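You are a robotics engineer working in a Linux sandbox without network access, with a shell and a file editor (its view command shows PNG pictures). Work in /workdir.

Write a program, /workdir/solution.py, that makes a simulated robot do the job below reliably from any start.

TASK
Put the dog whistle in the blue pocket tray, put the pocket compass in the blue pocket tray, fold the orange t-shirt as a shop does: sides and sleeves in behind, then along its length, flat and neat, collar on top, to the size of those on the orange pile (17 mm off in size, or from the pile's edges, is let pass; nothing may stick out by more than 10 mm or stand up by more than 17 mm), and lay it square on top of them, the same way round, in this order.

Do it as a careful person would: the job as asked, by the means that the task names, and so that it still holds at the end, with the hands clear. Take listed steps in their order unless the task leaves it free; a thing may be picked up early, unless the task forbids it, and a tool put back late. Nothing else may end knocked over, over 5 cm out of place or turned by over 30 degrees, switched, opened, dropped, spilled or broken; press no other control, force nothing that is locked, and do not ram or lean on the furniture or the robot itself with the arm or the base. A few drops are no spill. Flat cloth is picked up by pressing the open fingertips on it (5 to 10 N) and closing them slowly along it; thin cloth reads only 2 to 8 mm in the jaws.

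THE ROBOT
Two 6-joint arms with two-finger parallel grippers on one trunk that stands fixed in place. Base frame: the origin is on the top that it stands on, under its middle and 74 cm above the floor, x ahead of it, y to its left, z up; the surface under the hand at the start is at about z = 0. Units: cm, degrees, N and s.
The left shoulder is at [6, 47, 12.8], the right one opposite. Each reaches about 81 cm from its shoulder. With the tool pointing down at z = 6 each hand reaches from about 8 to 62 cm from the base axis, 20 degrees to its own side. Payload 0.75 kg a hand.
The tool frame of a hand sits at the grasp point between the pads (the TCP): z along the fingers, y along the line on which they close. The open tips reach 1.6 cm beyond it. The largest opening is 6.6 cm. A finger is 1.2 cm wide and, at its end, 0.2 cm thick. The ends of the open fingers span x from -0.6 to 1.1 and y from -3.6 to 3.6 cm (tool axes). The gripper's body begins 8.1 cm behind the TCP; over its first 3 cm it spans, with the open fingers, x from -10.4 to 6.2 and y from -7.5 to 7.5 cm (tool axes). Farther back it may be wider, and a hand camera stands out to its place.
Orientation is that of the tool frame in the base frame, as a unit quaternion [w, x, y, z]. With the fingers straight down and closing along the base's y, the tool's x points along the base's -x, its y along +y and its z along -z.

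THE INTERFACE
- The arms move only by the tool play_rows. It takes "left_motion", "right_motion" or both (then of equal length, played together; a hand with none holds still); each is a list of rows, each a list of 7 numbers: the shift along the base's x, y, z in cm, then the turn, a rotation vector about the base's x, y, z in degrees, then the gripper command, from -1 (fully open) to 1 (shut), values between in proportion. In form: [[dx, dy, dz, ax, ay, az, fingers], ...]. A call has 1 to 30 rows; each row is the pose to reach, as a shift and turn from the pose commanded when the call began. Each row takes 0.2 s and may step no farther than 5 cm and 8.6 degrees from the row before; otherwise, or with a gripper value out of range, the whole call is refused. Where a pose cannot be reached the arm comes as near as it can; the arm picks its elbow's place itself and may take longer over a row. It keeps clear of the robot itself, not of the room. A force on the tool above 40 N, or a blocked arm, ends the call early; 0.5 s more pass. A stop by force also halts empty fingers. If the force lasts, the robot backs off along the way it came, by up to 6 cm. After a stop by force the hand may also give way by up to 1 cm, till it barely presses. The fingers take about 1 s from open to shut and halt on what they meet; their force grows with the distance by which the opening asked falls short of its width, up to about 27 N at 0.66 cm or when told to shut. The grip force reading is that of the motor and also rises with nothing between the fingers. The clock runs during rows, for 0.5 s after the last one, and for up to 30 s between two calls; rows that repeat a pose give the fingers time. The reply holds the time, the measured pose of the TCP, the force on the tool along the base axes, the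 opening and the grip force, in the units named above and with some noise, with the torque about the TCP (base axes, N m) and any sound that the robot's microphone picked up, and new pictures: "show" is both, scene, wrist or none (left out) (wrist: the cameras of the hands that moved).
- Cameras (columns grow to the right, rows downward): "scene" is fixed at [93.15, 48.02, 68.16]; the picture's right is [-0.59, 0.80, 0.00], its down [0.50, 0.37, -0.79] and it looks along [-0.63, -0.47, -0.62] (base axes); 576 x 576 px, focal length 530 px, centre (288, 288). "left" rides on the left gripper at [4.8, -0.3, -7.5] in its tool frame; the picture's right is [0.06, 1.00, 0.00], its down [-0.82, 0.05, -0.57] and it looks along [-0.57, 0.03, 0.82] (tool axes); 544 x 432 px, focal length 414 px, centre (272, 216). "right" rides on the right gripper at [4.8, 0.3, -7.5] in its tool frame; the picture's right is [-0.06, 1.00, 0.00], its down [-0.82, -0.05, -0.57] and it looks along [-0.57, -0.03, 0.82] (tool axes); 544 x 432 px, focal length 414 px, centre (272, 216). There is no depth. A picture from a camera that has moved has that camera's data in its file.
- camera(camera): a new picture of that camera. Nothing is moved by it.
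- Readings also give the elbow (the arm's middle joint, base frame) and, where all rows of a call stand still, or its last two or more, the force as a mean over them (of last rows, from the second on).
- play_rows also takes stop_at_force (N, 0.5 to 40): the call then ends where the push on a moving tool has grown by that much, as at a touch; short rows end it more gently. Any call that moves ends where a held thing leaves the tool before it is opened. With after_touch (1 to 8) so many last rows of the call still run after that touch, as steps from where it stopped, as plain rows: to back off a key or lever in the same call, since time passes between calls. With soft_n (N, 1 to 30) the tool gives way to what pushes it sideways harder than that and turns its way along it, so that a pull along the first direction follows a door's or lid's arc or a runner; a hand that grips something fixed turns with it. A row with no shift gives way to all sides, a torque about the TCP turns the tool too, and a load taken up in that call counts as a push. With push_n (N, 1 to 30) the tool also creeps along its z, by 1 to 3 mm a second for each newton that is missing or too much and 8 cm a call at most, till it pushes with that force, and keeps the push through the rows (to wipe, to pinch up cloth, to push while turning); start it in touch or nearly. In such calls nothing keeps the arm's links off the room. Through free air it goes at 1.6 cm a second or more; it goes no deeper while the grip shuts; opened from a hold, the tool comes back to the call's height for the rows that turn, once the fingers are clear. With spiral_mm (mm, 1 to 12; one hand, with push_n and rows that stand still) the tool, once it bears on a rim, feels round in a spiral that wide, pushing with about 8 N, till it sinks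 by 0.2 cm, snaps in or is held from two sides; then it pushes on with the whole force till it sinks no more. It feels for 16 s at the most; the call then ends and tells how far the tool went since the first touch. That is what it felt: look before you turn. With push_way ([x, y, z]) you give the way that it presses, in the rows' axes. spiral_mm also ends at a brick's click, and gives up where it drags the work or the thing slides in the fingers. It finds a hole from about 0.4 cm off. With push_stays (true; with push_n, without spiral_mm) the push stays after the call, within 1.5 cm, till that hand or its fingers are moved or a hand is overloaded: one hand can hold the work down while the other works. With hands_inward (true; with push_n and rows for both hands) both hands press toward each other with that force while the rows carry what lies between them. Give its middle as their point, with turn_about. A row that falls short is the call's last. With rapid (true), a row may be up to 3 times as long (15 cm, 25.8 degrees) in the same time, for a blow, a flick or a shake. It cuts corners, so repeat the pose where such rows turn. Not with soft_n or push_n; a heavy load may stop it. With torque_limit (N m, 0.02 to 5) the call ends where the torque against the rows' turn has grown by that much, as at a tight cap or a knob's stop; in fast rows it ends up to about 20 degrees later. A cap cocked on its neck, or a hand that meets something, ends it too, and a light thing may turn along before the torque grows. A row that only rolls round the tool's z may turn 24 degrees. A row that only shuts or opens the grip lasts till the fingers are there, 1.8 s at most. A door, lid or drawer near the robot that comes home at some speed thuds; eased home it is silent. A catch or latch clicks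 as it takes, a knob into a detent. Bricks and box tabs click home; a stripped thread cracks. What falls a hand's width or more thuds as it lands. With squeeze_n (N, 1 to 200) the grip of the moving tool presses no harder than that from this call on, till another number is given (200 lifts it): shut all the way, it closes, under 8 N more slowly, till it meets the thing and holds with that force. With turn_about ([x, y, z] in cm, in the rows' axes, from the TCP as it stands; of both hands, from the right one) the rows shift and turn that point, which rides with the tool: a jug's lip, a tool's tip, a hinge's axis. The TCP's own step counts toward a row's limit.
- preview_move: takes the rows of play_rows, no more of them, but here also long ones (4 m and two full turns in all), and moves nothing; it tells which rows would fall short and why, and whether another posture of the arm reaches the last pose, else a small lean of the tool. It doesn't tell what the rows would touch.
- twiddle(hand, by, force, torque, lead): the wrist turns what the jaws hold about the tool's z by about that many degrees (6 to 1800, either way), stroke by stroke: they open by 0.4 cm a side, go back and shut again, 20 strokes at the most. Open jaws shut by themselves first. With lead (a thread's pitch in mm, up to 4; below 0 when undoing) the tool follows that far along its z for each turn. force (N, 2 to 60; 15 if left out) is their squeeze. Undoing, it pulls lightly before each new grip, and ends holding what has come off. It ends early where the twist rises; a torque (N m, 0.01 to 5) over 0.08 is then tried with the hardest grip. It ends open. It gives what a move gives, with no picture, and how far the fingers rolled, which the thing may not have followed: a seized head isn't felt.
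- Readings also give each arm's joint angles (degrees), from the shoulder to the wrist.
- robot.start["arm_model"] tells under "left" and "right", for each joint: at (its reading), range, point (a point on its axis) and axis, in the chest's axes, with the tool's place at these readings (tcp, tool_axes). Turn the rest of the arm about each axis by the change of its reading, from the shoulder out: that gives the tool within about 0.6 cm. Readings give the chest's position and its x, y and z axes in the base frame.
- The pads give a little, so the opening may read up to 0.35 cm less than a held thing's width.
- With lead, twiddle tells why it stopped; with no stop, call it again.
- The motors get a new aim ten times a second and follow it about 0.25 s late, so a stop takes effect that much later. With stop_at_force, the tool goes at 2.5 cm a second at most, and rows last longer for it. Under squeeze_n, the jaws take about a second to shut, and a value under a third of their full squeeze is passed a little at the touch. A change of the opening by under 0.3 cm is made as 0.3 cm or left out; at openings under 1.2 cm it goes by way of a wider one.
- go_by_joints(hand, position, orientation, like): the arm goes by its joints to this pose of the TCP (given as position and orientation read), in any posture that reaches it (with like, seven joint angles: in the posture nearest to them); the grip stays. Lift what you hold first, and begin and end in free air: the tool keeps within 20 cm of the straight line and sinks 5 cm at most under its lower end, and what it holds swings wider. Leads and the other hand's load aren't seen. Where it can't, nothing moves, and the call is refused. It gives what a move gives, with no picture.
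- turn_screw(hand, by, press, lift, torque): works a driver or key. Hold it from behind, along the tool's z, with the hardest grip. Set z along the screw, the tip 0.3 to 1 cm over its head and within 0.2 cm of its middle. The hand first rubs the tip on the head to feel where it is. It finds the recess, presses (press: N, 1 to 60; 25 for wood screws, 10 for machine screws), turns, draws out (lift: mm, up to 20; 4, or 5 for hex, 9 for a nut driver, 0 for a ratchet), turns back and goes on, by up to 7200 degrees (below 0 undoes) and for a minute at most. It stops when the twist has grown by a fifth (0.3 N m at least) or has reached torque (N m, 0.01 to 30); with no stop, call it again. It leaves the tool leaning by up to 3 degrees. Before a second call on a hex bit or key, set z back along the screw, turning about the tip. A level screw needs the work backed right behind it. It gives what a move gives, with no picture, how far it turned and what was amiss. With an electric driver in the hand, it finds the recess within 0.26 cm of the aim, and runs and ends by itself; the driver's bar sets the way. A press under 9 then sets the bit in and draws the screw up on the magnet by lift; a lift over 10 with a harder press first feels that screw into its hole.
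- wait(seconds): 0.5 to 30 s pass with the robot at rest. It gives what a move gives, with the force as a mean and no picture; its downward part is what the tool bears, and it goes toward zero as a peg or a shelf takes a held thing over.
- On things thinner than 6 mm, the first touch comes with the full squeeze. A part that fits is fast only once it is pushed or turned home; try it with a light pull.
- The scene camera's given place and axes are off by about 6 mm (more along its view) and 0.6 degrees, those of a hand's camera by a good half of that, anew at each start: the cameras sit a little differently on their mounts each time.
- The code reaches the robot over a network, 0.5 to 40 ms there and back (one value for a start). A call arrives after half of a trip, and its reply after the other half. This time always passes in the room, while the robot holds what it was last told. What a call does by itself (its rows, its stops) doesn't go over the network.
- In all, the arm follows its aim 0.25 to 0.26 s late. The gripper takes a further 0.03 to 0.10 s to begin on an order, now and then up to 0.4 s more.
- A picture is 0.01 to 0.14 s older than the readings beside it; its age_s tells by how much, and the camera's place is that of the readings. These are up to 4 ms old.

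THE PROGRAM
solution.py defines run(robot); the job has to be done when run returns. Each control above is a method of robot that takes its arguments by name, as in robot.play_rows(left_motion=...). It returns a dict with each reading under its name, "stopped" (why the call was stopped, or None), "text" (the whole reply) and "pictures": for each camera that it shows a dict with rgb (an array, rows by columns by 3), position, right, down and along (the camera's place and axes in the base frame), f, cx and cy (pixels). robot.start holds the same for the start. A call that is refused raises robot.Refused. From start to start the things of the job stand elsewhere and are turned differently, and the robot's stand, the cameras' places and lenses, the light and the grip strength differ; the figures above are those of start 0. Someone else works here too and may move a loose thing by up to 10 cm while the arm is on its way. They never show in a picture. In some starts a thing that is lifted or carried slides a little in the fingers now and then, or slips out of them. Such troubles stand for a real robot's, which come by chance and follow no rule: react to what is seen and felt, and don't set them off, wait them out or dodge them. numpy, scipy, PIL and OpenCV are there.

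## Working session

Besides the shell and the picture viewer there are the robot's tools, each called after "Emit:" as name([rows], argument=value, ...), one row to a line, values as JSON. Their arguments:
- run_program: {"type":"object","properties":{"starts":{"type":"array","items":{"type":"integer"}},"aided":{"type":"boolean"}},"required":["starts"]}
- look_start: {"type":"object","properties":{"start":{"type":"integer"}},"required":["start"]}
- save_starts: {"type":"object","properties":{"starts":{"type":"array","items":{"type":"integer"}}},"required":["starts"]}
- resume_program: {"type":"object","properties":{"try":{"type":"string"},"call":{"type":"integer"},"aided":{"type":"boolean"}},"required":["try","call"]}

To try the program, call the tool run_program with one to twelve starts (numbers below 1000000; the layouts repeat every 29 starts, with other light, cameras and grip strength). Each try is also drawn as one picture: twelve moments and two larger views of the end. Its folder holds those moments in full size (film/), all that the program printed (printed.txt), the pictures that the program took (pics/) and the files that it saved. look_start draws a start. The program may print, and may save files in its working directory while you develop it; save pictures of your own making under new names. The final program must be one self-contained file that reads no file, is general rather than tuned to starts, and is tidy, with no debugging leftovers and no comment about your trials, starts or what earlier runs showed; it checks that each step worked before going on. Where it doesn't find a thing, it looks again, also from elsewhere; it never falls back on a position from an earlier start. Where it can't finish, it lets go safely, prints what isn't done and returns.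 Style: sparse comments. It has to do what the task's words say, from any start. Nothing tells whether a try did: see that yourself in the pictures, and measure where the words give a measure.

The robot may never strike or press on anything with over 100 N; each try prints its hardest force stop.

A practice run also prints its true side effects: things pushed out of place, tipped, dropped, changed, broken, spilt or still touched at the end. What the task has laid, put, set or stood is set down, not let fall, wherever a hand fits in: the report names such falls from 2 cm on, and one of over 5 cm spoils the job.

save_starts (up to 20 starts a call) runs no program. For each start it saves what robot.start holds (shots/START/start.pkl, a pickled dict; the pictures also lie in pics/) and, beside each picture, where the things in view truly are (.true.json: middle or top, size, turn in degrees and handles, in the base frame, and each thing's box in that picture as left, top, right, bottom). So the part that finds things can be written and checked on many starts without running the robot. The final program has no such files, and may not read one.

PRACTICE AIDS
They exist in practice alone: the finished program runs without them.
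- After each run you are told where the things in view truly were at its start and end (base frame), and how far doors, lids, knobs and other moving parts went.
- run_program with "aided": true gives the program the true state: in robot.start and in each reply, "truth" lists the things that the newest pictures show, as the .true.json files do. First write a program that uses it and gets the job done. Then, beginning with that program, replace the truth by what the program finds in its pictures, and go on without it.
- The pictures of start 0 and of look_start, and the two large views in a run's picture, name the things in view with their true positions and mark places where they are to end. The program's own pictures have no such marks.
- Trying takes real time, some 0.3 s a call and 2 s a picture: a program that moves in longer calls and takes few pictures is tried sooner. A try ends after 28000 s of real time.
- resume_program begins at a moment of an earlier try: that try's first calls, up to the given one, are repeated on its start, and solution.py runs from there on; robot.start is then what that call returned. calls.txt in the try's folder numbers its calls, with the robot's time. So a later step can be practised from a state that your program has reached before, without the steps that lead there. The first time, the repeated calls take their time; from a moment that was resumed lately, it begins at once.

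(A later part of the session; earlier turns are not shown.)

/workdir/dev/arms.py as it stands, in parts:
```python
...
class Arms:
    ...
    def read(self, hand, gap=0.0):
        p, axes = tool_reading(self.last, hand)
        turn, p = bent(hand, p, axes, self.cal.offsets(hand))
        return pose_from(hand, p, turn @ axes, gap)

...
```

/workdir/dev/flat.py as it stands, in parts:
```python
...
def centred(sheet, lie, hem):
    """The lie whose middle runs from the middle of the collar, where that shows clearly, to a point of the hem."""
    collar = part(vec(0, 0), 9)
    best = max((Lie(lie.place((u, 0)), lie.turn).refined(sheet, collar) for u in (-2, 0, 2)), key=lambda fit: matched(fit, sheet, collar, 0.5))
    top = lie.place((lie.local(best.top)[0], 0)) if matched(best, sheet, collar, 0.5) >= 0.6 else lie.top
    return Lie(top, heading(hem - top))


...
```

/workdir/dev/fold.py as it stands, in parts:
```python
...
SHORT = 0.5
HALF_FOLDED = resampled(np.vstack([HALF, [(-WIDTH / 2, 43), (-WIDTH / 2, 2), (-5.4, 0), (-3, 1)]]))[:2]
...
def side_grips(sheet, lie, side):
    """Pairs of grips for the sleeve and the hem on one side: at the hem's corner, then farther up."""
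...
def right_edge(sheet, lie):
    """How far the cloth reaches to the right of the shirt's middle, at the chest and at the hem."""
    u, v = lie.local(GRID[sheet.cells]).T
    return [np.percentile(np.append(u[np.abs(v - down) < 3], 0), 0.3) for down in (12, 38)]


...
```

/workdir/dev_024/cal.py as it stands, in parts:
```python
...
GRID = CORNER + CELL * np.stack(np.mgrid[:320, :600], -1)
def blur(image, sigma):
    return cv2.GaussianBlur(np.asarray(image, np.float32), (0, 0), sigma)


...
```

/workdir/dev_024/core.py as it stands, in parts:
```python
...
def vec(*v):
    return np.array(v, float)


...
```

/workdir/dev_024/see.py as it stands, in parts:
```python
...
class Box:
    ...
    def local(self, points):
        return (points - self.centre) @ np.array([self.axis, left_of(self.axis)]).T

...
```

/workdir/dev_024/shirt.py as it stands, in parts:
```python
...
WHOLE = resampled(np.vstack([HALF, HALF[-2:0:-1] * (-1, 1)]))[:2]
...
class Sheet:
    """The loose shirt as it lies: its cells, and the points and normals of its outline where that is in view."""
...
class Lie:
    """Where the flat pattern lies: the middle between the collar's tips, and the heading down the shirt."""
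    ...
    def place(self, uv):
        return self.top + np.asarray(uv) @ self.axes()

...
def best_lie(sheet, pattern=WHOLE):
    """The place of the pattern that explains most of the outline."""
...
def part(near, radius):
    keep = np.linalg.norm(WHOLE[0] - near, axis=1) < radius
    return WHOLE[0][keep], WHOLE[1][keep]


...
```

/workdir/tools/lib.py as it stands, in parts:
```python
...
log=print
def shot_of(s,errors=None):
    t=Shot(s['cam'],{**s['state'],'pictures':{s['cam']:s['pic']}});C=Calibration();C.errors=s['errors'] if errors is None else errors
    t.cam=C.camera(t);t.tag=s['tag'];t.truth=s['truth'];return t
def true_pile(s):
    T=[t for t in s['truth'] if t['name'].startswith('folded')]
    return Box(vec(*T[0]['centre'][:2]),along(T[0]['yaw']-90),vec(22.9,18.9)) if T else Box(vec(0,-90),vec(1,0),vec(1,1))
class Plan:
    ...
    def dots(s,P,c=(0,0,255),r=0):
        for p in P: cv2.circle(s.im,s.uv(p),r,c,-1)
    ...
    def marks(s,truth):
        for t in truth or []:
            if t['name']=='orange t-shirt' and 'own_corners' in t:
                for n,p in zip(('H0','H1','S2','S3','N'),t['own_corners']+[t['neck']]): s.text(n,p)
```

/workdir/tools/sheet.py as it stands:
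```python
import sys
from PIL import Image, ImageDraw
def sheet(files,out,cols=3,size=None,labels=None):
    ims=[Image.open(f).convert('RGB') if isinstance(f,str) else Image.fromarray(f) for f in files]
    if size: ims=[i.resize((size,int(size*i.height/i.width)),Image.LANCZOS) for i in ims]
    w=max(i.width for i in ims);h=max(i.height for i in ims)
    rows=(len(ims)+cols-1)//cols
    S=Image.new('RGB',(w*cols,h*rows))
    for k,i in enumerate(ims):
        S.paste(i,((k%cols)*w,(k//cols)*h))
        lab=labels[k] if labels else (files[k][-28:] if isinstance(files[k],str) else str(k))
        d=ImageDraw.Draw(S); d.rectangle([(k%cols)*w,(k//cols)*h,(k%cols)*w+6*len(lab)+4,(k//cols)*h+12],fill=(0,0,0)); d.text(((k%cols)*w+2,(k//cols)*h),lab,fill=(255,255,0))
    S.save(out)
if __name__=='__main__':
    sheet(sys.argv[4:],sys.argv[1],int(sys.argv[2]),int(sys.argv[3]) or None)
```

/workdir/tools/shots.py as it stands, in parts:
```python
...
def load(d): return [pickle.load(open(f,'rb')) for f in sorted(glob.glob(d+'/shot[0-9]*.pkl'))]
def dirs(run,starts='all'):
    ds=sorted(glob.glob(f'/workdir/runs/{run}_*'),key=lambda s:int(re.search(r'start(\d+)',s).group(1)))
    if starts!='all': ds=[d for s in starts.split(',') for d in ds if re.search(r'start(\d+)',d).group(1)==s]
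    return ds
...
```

View /workdir/view/a.png

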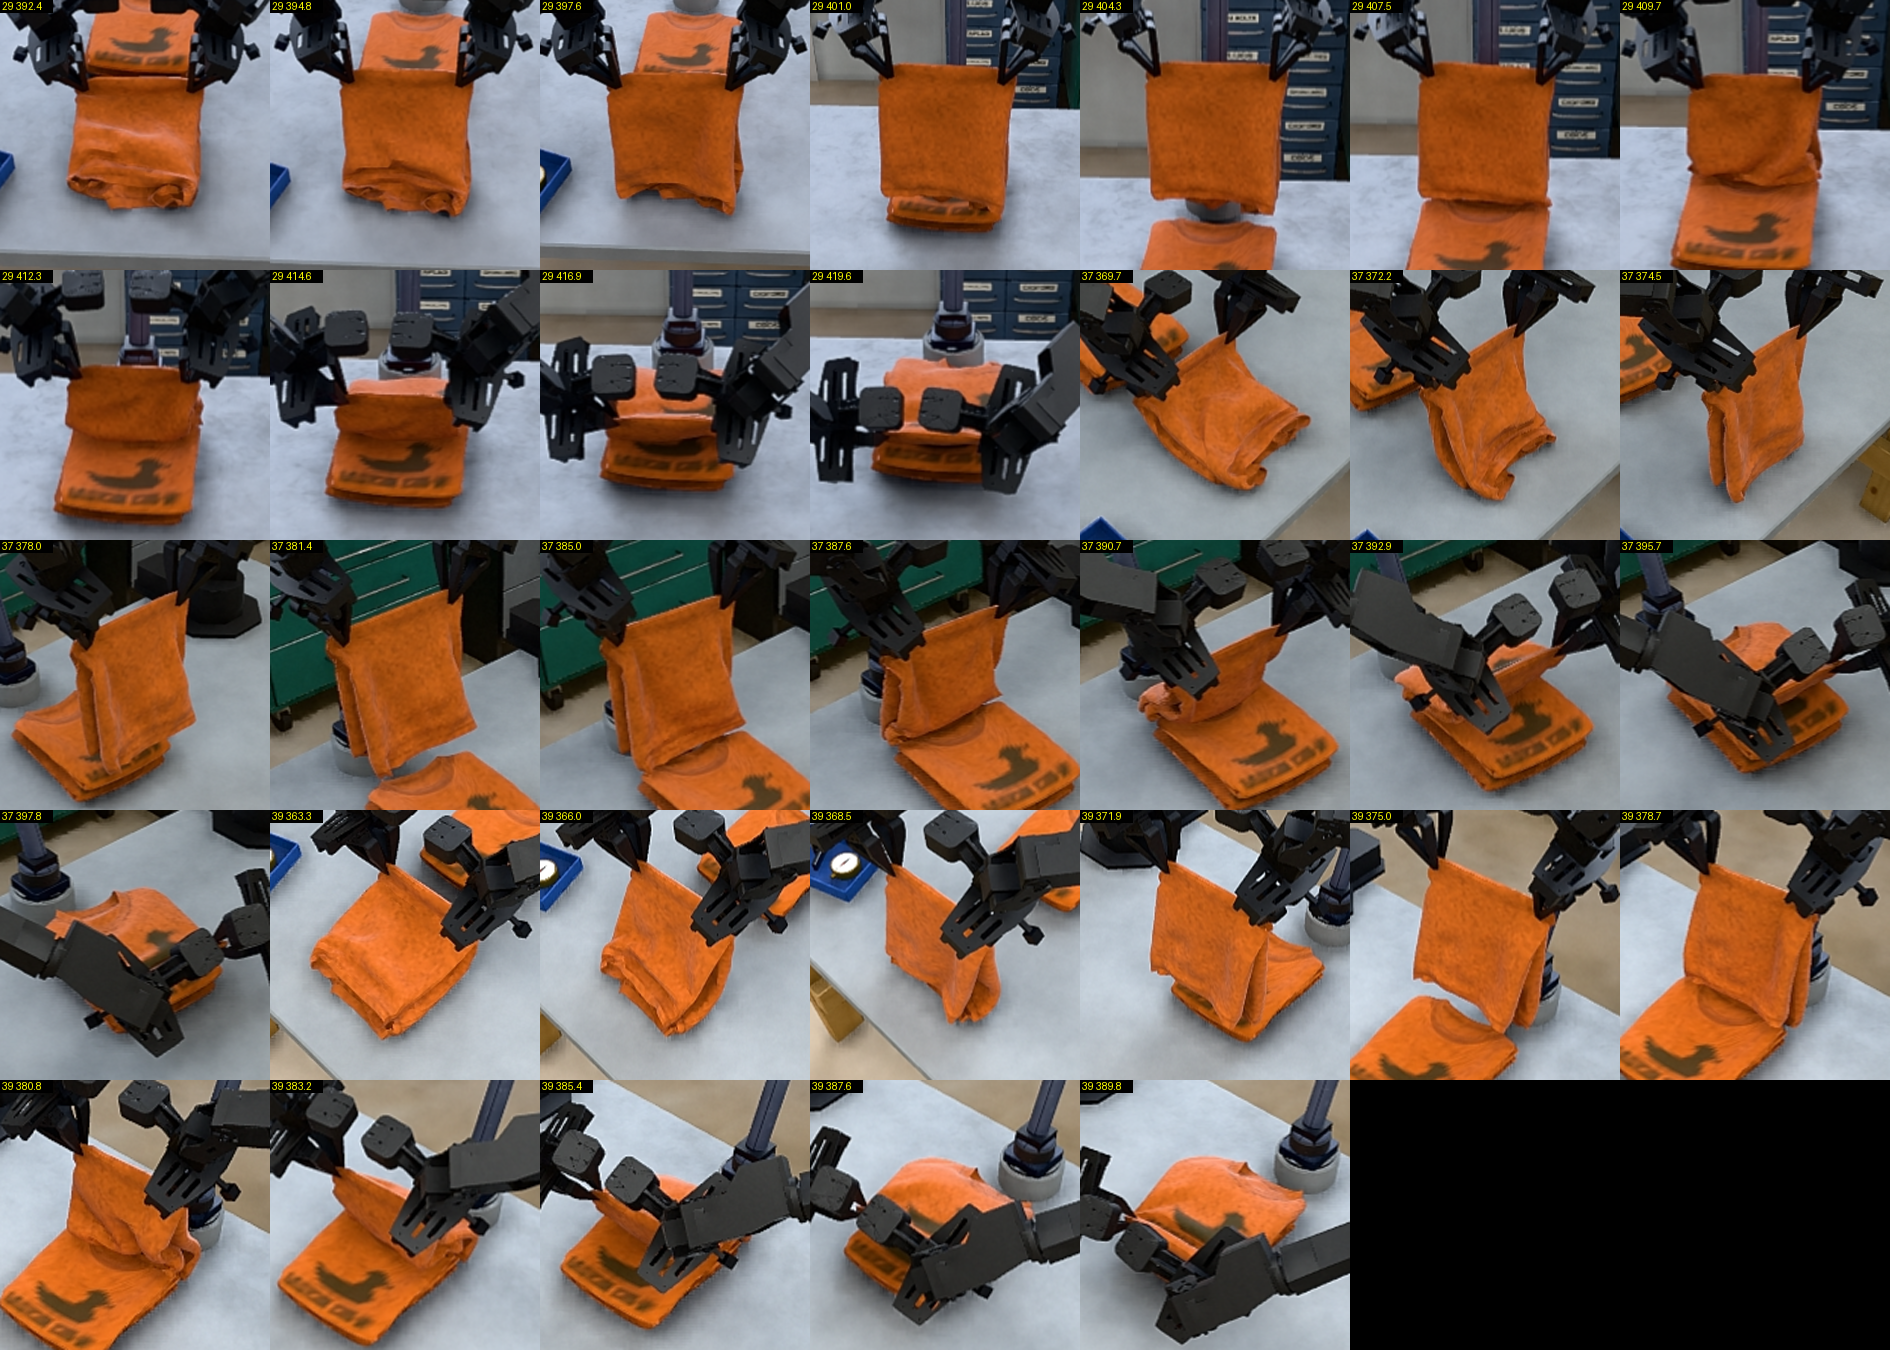

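```bash
cd /workdir; cat > tools/edges2.py <<'E'
"""edges2.py RUN STARTS: world y of both edges against the true neck, for spread, half and strip of the last go"""
exec(open('/workdir/tools/lib.py').read())
np.set_printoptions(precision=1,suppress=True,linewidth=250,formatter={'float':lambda v:'%5.1f'%v})
VS=(4,7,12,20,30,39);R={'right':[],'left':[]}
for d in dirs(sys.argv[1],sys.argv[2]):
    S=load(d);tags=list(dict.fromkeys(s['tag'] for s in S))
    pile=true_pile(S[12])
    for kind,z in(('right',.4),('left',1.)):
        ts=[t for t in tags if t.startswith(kind)]
        if not ts: continue
        g=[s for s in S if s['tag']==ts[-1] and s['cam']!='scene'][:4]
        T=[t for s in g for t in s['truth'] or [] if t['name']=='orange t-shirt']
        if not T: continue
        sh=Sheet([shot_of(s) for s in g],pile,70,z);N=vec(*T[0]['neck'][:2]);P=GRID[sh.cells]
        e=np.array([[f(P[np.abs(N[0]+1-P[:,0]-v)<.6,1]) for v in VS] for f in(np.min,np.max)])
        print(d[-2:],kind[0],'N',N,'R',e[0]-N[1],'L',e[1]-N[1],'Rworld',e[0]);R[kind].append(e-N[1])
for k,v in R.items(): print(k,*np.mean(v,0),'sd',*np.std(v,0))
E
OMP_NUM_THREADS=1 python tools/edges2.py 027 29,30,31,32,34,37,38,39,40,41,49,56; grep -h -E "^\* .*(as_spread.*Lie|as_half|right_edge)" runs/027_start{38,41,39}/log.txt | cut -c1-130
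```

```text
29 r N [ 54.8   1.5] R [-10.5 -10.5 -10.2 -10.0 -10.2 -10.2] L [ 10.5  17.2  24.5  16.5  15.5  14.5] Rworld [ -9.0  -9.0  -8.8  -8.5  -8.8  -8.8]
29 l N [ 55.1   1.2] R [ -9.9 -10.2 -10.2  -9.4  -9.7  -9.7] L [  6.5   6.8   6.5   6.8   6.8   6.5] Rworld [ -8.8  -9.0  -9.0  -8.2  -8.5  -8.5]
30 r N [ 55.2   1.9] R [-10.7 -10.4 -10.4 -10.2 -10.7 -10.7] L [ 11.8  17.4  23.1  18.4  14.1  13.6] Rworld [ -8.8  -8.5  -8.5  -8.2  -8.8  -8.8]
30 l N [ 55.1   1.8] R [-11.1 -10.8 -10.8 -10.3 -10.3 -10.3] L [  6.0   6.2   6.0   6.0   5.7   5.7] Rworld [ -9.2  -9.0  -9.0  -8.5  -8.5  -8.5]
31 r N [ 54.4   0.7] R [-10.7 -10.7 -10.4 -10.7 -10.9 -11.2] L [ 11.8  19.3  21.8  16.1  15.1  13.8] Rworld [-10.0 -10.0  -9.8 -10.0 -10.2 -10.5]
31 l N [ 54.4  -0.1] R [-10.9 -10.7 -10.2  -9.7  -9.7  -9.4] L [  6.8   7.6   7.3   7.3   6.8   6.3] Rworld [-11.0 -10.8 -10.2  -9.8  -9.8  -9.5]
32 r N [ 55.5   1.7] R [-10.4 -10.7 -10.9 -11.2 -11.4 -11.7] L [ 11.8  16.6  23.8  18.6  13.8  12.8] Rworld [ -8.8  -9.0  -9.2  -9.5  -9.8 -10.0]
32 l N [ 55.7   1.7] R [-10.4 -10.7 -10.7 -10.7 -10.7 -10.7] L [  7.0   7.3   7.0   6.3   5.3   4.8] Rworld [ -8.8  -9.0  -9.0  -9.0  -9.0  -9.0]
34 r N [ 54.7   0.7] R [-10.2 -10.2  -9.9  -9.9 -10.4 -10.4] L [ 13.3  19.1  20.1  15.1  14.8  14.8] Rworld [ -9.5  -9.5  -9.2  -9.2  -9.8  -9.8]
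34 l N [ 54.5  -0.7] R [ -9.6  -9.6  -9.3  -8.6  -8.1  -7.5] L [  8.2   8.4   8.4   8.7   8.4   8.2] Rworld [-10.2 -10.2 -10.0  -9.2  -8.8  -8.2]
37 r N [ 54.7   0.3] R [ -9.3  -9.1  -9.1  -9.1  -9.3  -9.8] L [ 12.4  17.4  18.2  14.9  14.4  13.9] Rworld [ -9.0  -8.8  -8.8  -8.8  -9.0  -9.5]
37 l N [ 54.9  -0.2] R [ -9.1  -8.8  -8.8  -8.6  -8.6  -9.1] L [  9.4   9.4   9.4   9.2   8.2   7.5] Rworld [ -9.2  -9.0  -9.0  -8.8  -8.8  -9.2]
38 r N [ 54.9   1.9] R [-10.9 -11.2 -11.7 -11.7 -11.9 -11.4] L [ 13.6  17.9  17.1  13.6  13.6  13.6] Rworld [ -9.0  -9.2  -9.8  -9.8 -10.0  -9.5]
38 l N [ 55.3   0.4] R [-10.9 -11.2 -10.7 -10.2  -9.9  -9.2] L [  6.8   6.8   7.1   7.1   7.1   6.8] Rworld [-10.5 -10.8 -10.2  -9.8  -9.5  -8.8]
39 r N [ 55.3   3.6] R [-12.3 -13.1 -13.1 -13.1 -13.6 -13.8] L [ 10.2  14.7  18.1  12.4  11.7  10.9] Rworld [ -8.8  -9.5  -9.5  -9.5 -10.0 -10.2]
39 l N [ 55.4   1.9] R [-12.2 -12.7 -12.4 -11.9 -11.7 -11.4] L [  5.3   5.6   5.8   5.6   5.1   4.3] Rworld [-10.2 -10.8 -10.5 -10.0  -9.8  -9.5]
40 r N [ 54.0   1.6] R [-10.8 -11.1 -11.1 -11.1 -11.1 -11.3] L [ 14.7  19.6  22.6  14.4  14.2  13.9] Rworld [ -9.2  -9.5  -9.5  -9.5  -9.5  -9.8]
40 l N [ 54.7   1.5] R [-10.8 -10.8 -10.8 -10.5 -10.8 -10.8] L [  6.0   6.0   6.0   5.8   5.0   4.5] Rworld [ -9.2  -9.2  -9.2  -9.0  -9.2  -9.2]
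41 r N [ 53.4   2.5] R [-11.2 -11.5 -11.2 -11.2 -11.8 -11.8] L [ 16.0  21.2  22.0  14.8  14.5  13.8] Rworld [ -8.8  -9.0  -8.8  -8.8  -9.2  -9.2]
41 l N [ 54.1   2.6] R [-11.3 -11.6 -11.3 -11.1 -11.3 -11.1] L [  5.7   5.7   5.7   5.7   5.4   5.2] Rworld [ -8.8  -9.0  -8.8  -8.5  -8.8  -8.5]
49 r N [ 54.6   2.4] R [-11.2 -11.2 -11.4 -11.7 -11.7 -11.7] L [ 11.3  16.6  23.9  18.9  14.1  13.1] Rworld [ -8.8  -8.8  -9.0  -9.2  -9.2  -9.2]
49 l N [ 54.2   2.1] R [-10.8 -11.1 -11.1 -10.8 -10.8 -10.8] L [  6.4   6.4   6.2   5.9   5.4   4.9] Rworld [ -8.8  -9.0  -9.0  -8.8  -8.8  -8.8]
56 r N [ 54.9  -1.6] R [ -7.2  -8.4  -8.2  -8.2  -7.9  -7.4] L [ 13.3  21.4  24.6  17.1  16.9  16.6] Rworld [ -8.8 -10.0  -9.8  -9.8  -9.5  -9.0]
56 l N [ 54.6  -2.0] R [ -7.8  -8.0  -7.8  -7.5  -7.2  -6.8] L [  8.8   8.8   9.0   9.2   9.5   9.5] Rworld [ -9.8 -10.0  -9.8  -9.5  -9.2  -8.8]
right [-10.5 -10.7 -10.6 -10.7 -10.9 -11.0] [ 12.6  18.2  21.7  15.9  14.4  13.8] sd [  1.2   1.1   1.2   1.3   1.4   1.5] [  1.6   1.9   2.5   2.0   1.2   1.3]
left [-10.4 -10.5 -10.3  -9.9  -9.9  -9.7] [  6.9   7.1   7.0   7.0   6.6   6.2] sd [  1.1   1.2   1.2   1.2   1.3   1.4] [  1.2   1.2   1.2   1.3   1.4   1.5]
* t=255.1 as_spread Sheet(area 1387 ink 0) -> Lie([56.2  9.5] -177)
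* t=288.1 as_half Sheet(area 1161 ink 0) -> None
* t=376.2 as_spread Sheet(area 1366 ink 0) -> Lie([55.8  9.2] -177)
* t=410.6 as_half Sheet(area 1100 ink 0) -> None
* t=532.4 as_spread Sheet(area 1368 ink 0) -> Lie([56.1  9.1] -178)
* t=571.7 right_edge Sheet(area 1105 ink 0) Lie([55.5  0.1] -179) -> (-9.4 -8.9)
* t=571.7 as_half Sheet(area 1105 ink 0) -> Lie([55.5  0.1] -179)
* t=571.7 right_edge Sheet(area 1105 ink 0) Lie([55.5  0.1] -179) -> (-9.4 -8.9)
* t=228.4 as_spread Sheet(area 1423 ink 0) -> Lie([54.8  9.3] 180)
* t=257.8 right_edge Sheet(area 1129 ink 0) Lie([55.8 -0.3] -180) -> (-8.5 -8.9)
* t=257.8 as_half Sheet(area 1129 ink 0) -> Lie([55.8 -0.3] -180)
* t=257.8 right_edge Sheet(area 1129 ink 0) Lie([55.8 -0.3] -180) -> (-8.5 -8.9)
* t=230.4 as_spread Sheet(area 1341 ink 0) -> Lie([55.8  3.8] -179)
* t=262.1 right_edge Sheet(area 1109 ink 0) Lie([55.7  0.6] -177) -> (-9.6 -9.0)
* t=262.1 as_half Sheet(area 1109 ink 0) -> Lie([55.7  0.6] -177)
* t=262.1 right_edge Sheet(area 1109 ink 0) Lie([55.7  0.6] -177) -> (-9.6 -9.0)
```

```bash
cd /workdir; cat > /tmp/h.py <<'E'
exec(open('/workdir/tools/lib.py').read())
ims=[];labs=[]
for k,want in ((38,'hem1 right1 hem2 right2 hem3 right3'),(39,'hem1 right1'),(41,'hem1 right1'),(49,'hem1 right1'),(40,'hem1 right1'),(56,'hem1 right1')):
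    S=load(f'/workdir/runs/027_start{k}');pile=true_pile(S[12])
    for t in want.split():
        g=[s for s in S if s['tag']==t and s['cam']!='scene'][:3];sh=[shot_of(s) for s in g]
        y=(-18,36) 
        P=Plan(sh[0],(8,60),y,8);im=P.im.astype(np.float32);P.im=np.uint8(np.clip(im+1.5*(blur(im,1)-blur(im,8)),0,255)).copy()
        P.marks(g[0]['truth']);sheet=Sheet(sh,pile,61.5);lie=best_lie(sheet,WHOLE if 'hem' in t else HALF_FOLDED)
        P.dots(lie.place(WHOLE[0])[::2]);c=centred(sheet,lie,lie.place((0,43)));P.dots(c.place(part(vec(0,0),9)[0])[::2],(0,120,0),1)
        ims.append(P.im);labs.append(f'{k} {t}')
contact(ims,'/workdir/view/a.png',4,None,labs)
E
OMP_NUM_THREADS=1 python /tmp/h.py
```

```text
(no output)
```

View /workdir/view/a.png

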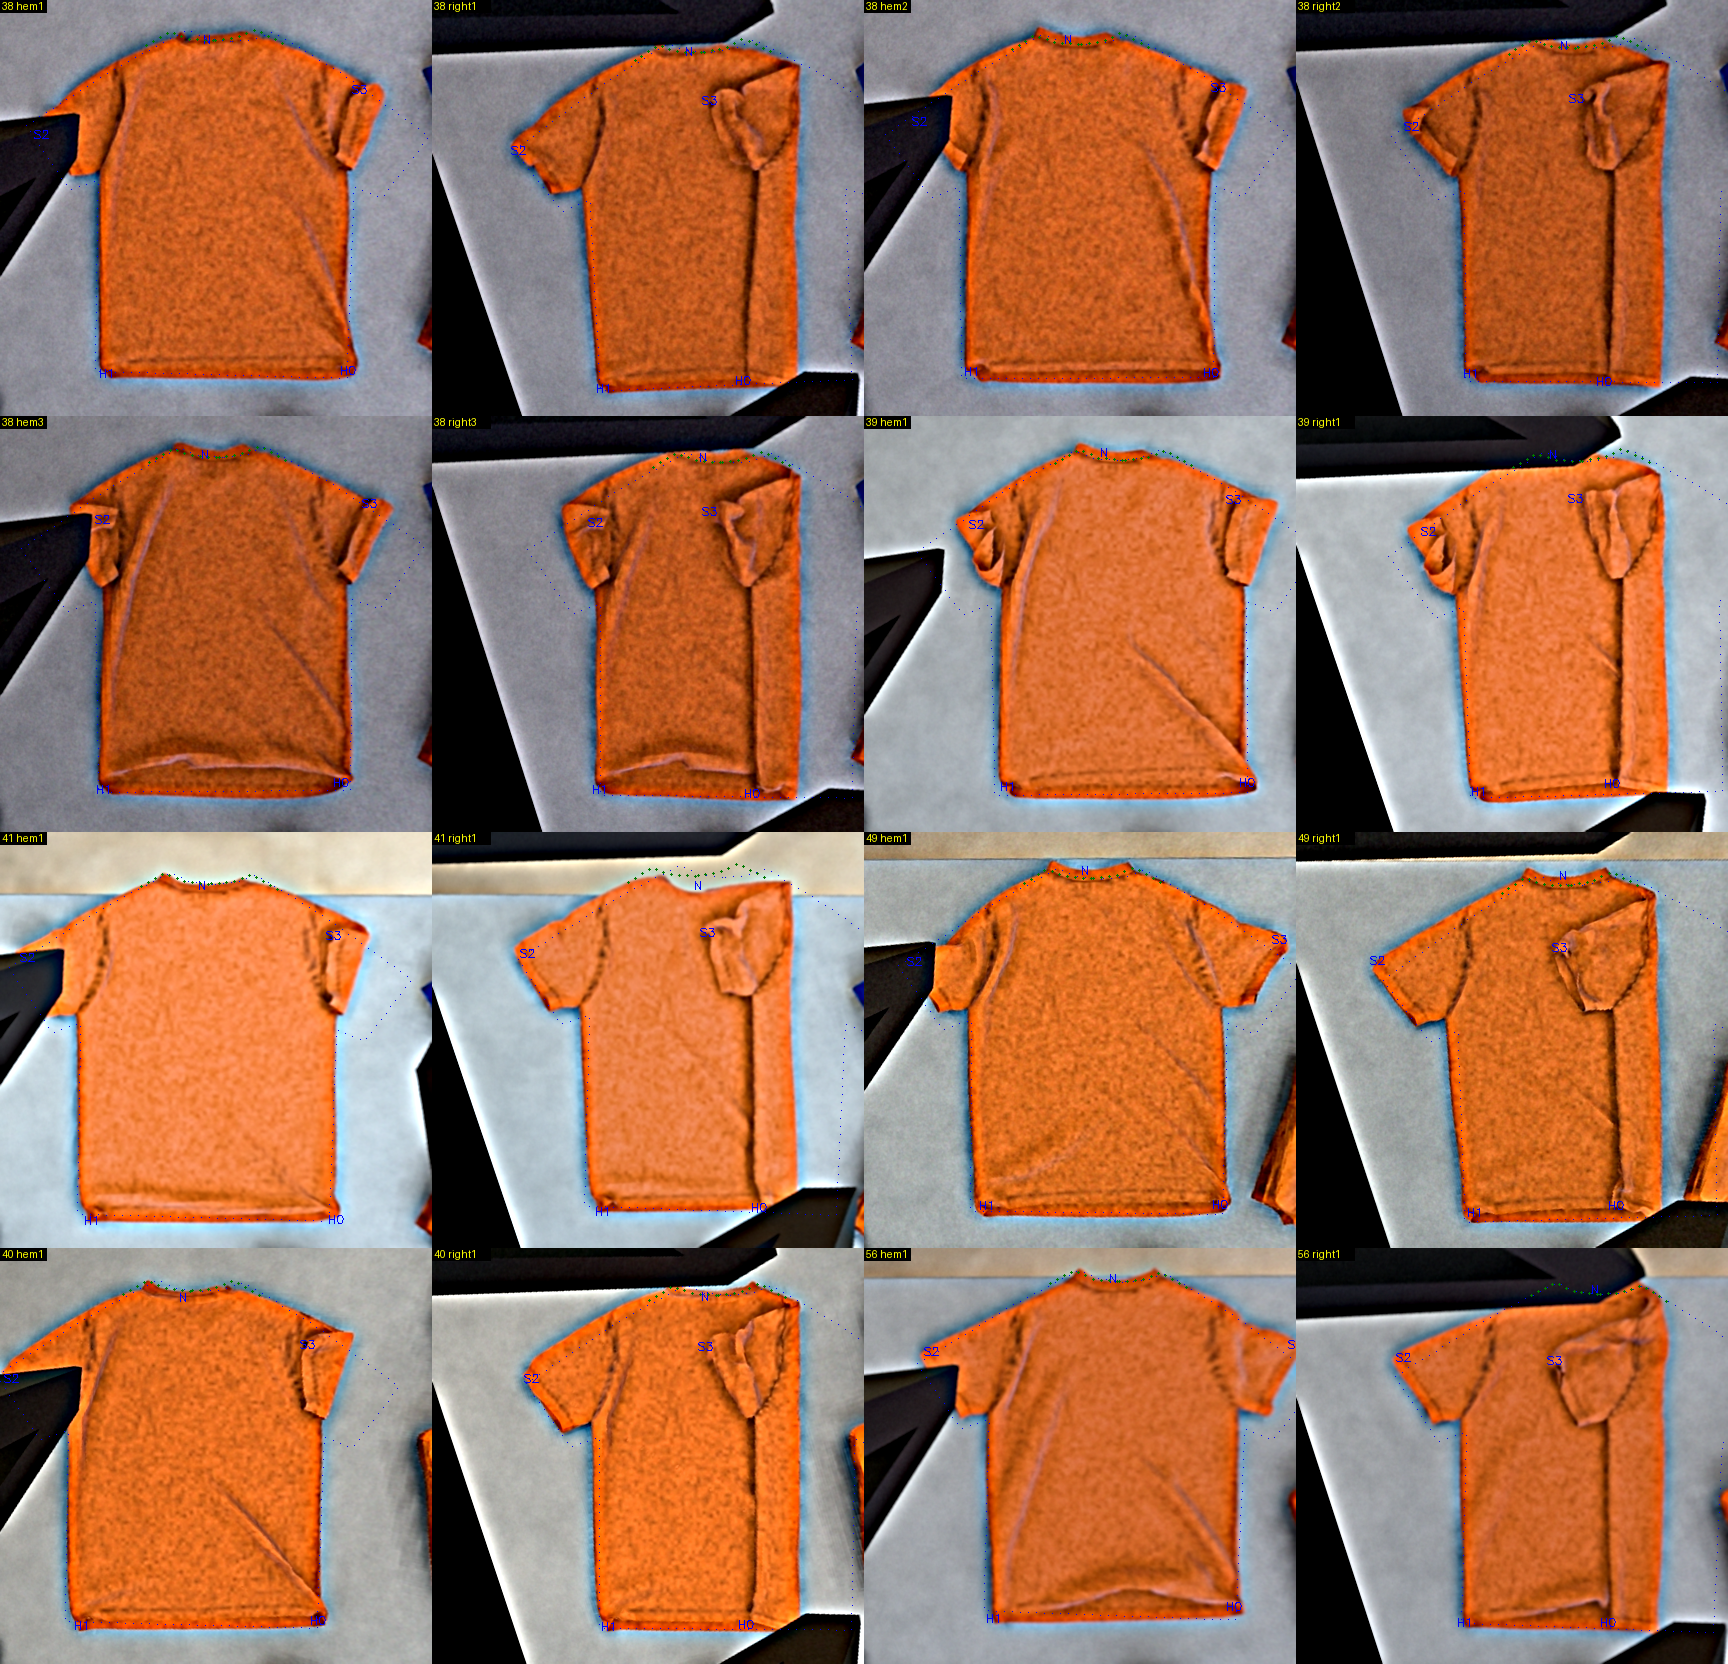

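```bash
cd /workdir
cat > tools/slack.py <<'E'
"""slack.py RUN STARTS: sleeve grips against the resulting edges"""
exec(open('/workdir/tools/lib.py').read())
np.set_printoptions(precision=1,suppress=True,linewidth=250,formatter={'float':lambda v:'%5.1f'%v})
for d in dirs(sys.argv[1],sys.argv[2]):
    S=load(d);tags=list(dict.fromkeys(s['tag'] for s in S));pile=true_pile(S[12]);txt=open(d+'/log.txt').read()
    def sheet(t,z):
        g=[s for s in S if s['tag']==t and s['cam']!='scene'][:4]
        return Sheet([shot_of(s) for s in g],pile,70,z),vec(*[x for s in g for x in s['truth'] or [] if x['name']=='orange t-shirt'][0]['neck'][:2])
    lies={k:[Lie(vec(*map(float,m[0].split())),float(m[1])) for m in re.findall(r'fold_%s Sheet\([^)]*\) Lie\(\[([^]]*)\] (-?\d+)'%k,txt)] for k in('right','left')}
    for i,t in enumerate(tags):
        if t.startswith('right') or t.startswith('left'):
            kind=t.rstrip('0123456789');lie=lies[kind][int(t[len(kind):])-1];side=1 if kind=='left' else -1
            a,N0=sheet(tags[i-1],.4);b,N=sheet(t,.4 if side<0 else 1.)
            g=side_grips(a,lie,side)[0];g={h:lie.local(x.edge) for h,x in g.items()};P=GRID[b.cells]
            e=np.array([[f(P[np.abs(N[0]+1-P[:,0]-v)<2,1]) for v in (10,38)] for f in(np.min,np.max)])
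            if side<0: print(d[-2:],t,'u',*g.values(),'lie y %.1f N0 %.1f'%(lie.top[1],lie.local(N0)[0]),'-> N y %.1f'%N[1],'R',e[0],'hem centre %.1f'%(e[1,1]-15.75))
            else: print(d[-2:],'                  ',t,'u',*g.values(),'right_edge',vec(*right_edge(a,lie)),'-> width',e[1]-e[0])
E
OMP_NUM_THREADS=1 python tools/slack.py 027 29,30,31,32,34,37,38,39,40,41,49,56 | sort -k2,2 -s; grep -h -E "^\* .*(slide_pile|take_home)" runs/027_start{56,38,31,41}/log.txt | cut -c1-150
```

```text
29                    left1 u [ 23.4  14.3] [ 14.6  42.9] right_edge [ -9.5  -9.0] -> width [ 17.2  16.5]
30                    left1 u [ 22.5  13.7] [ 15.5  42.4] right_edge [ -9.2  -8.7] -> width [ 17.0  16.0]
31                    left1 u [ 21.9  13.3] [ 14.3  42.8] right_edge [ -9.8  -9.1] -> width [ 18.0  16.0]
32                    left1 u [ 22.3  13.6] [ 14.8  42.3] right_edge [-10.2  -9.1] -> width [ 18.0  15.8]
34                    left1 u [ 19.6  11.7] [ 15.4  42.4] right_edge [ -9.8  -9.4] -> width [ 18.2  16.0]
37                    left1 u [ 18.4  10.9] [ 14.7  41.2] right_edge [ -8.7  -8.4] -> width [ 18.2  16.5]
38                    left1 u [ 19.2  11.5] [ 15.3  42.0] right_edge [ -9.4  -9.0] -> width [ 18.0  16.2]
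39                    left1 u [ 20.0  12.0] [ 14.9  42.5] right_edge [ -9.5  -8.9] -> width [ 18.5  16.0]
40                    left1 u [ 22.3  13.6] [ 15.2  42.2] right_edge [ -9.7  -8.8] -> width [ 16.8  15.5]
41                    left1 u [ 23.8  14.5] [ 15.2  42.9] right_edge [ -8.4  -8.9] -> width [ 17.2  16.2]
49                    left1 u [ 22.7  13.8] [ 15.4  41.8] right_edge [-10.3  -8.8] -> width [ 17.5  15.8]
56                    left1 u [ 22.7  13.8] [ 15.0  42.9] right_edge [ -8.4  -8.8] -> width [ 17.2  16.2]
29 right1 u [-21.7  13.1] [-14.5  42.9] lie y 5.6 N0 -0.0 -> N y 1.5 R [ -9.0  -8.8] hem centre 0.5
30 right1 u [-19.4  11.6] [-16.1  43.3] lie y 13.2 N0 1.0 -> N y 1.9 R [ -8.5  -9.0] hem centre 0.0
31 right1 u [-15.9   9.2] [-14.7  41.8] lie y 1.2 N0 0.2 -> N y 0.7 R [ -9.8 -10.5] hem centre -0.8
32 right1 u [-18.2  10.8] [-15.2  43.3] lie y 2.7 N0 0.7 -> N y 1.7 R [ -9.2 -10.0] hem centre -1.0
34 right1 u [-21.5  13.0] [-15.6  43.5] lie y 5.9 N0 0.2 -> N y 0.7 R [ -9.5  -9.8] hem centre -0.2
37 right1 u [-23.4  14.3] [-14.6  43.9] lie y 7.7 N0 -0.2 -> N y 0.3 R [ -8.8  -9.5] hem centre -1.2
38 right1 u [-19.6  11.7] [-15.4  43.3] lie y 9.5 N0 0.5 -> N y 3.6 R [ -9.8  -9.5] hem centre 0.0
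39 right1 u [-17.6  10.3] [-14.8  42.8] lie y 3.8 N0 1.9 -> N y 3.6 R [ -9.5 -10.2] hem centre -1.0
40 right1 u [-18.6  11.0] [-15.2  43.2] lie y 12.3 N0 0.7 -> N y 1.6 R [ -9.5  -9.8] hem centre -0.2
41 right1 u [-18.0  10.6] [-15.2  42.5] lie y 9.3 N0 1.2 -> N y 2.5 R [ -8.8  -9.2] hem centre 0.8
49 right1 u [-21.9  13.3] [-15.2  42.8] lie y 7.6 N0 0.5 -> N y 2.4 R [ -9.0  -9.2] hem centre 0.0
56 right1 u [-22.5  13.7] [-14.9  43.2] lie y 6.5 N0 -1.9 -> N y -1.6 R [-10.0  -9.2] hem centre -0.8
38 right2 u [-19.2  11.5] [-14.8  43.6] lie y 9.2 N0 1.1 -> N y 2.3 R [ -9.8  -9.5] hem centre -0.8
38 right3 u [-19.6  11.7] [-15.3  42.0] lie y 9.1 N0 1.0 -> N y 1.9 R [ -9.8  -9.8] hem centre -0.2
* t=391.2 slide_pile Box([ 22.6 -27.3] 22 [22.9 18.9]) Box([20.5 -1.2] 3 [22.9 18.9]) (Box([ 46.9 -33.8] 96 [15.2 10.1]) Box([45.3 -1.8] 179 [21.6 17.
* t=448.9 slide_pile Box([20.9 -1.2] 5 [22.9 18.9]) Box([ 24.7 -26.3] 13 [22.9 18.9]) (Box([ 46.9 -33.8] 96 [15.2 10.1])) 5.6 6 -> None
* t=466.8 slide_pile Box([ 24.8 -24.9] 13 [22.9 18.9]) Box([ 23.1 -28.2] 21 [22.9 18.9]) (Box([ 46.9 -33.8] 96 [15.2 10.1])) 5.6 6 -> None
* t=448.9 take_home Box([20.9 -1.2] 5 [22.9 18.9]) -> Box([ 23.5 -27.4] 21 [22.9 18.9])
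* t=642.0 slide_pile Box([ 23.5 -27.9] -18 [22.9 18.9]) Box([22.9 -4. ] 1 [22.9 18.9]) (Box([ 49.6 -25.8] 113 [15.1 10.1]) Box([47.6 -1.9] -175 [21.7 
* t=696.8 slide_pile Box([23.3 -4.1] 0 [22.9 18.9]) Box([ 23.5 -28.9] -8 [22.9 18.9]) (Box([ 49.6 -25.8] 113 [15.1 10.1])) 5.6 6 -> None
* t=696.8 take_home Box([23.3 -4.1] 0 [22.9 18.9]) -> Box([ 23.9 -27.1] -8 [22.9 18.9])
* t=408.2 slide_pile Box([ 29.8 -32.3] -15 [22.9 18.9]) Box([20.8  0.2] -4 [22.9 18.9]) (Box([ 52.6 -31.5] 73 [15.2 10.2]) Box([45.8 -1.7] 176 [22.  1
* t=467.4 slide_pile Box([21.2  0.1] -4 [22.9 18.9]) Box([ 30.1 -31.3] -12 [22.9 18.9]) (Box([ 52.6 -31.5] 73 [15.2 10.2])) 5.6 6 -> None
* t=467.4 take_home Box([21.2  0.1] -4 [22.9 18.9]) -> Box([ 30.2 -29.8] -12 [22.9 18.9])
* t=316.5 slide_pile Box([ 16.1 -27.8] -24 [22.9 18.9]) Box([21.2 -0.7] -5 [22.9 18.9]) (Box([ 40.5 -25.6] 122 [15.2 10.1]) Box([45.9 -0.4] -179 [21.4
* t=368.9 slide_pile Box([21.4 -0.9] -8 [22.9 18.9]) Box([ 15.9 -28.8] -16 [22.9 18.9]) (Box([ 40.5 -25.6] 122 [15.2 10.1])) 5.6 6 -> None
* t=368.9 take_home Box([21.4 -0.9] -8 [22.9 18.9]) -> Box([ 16.3 -27.6] -16 [22.9 18.9])
```

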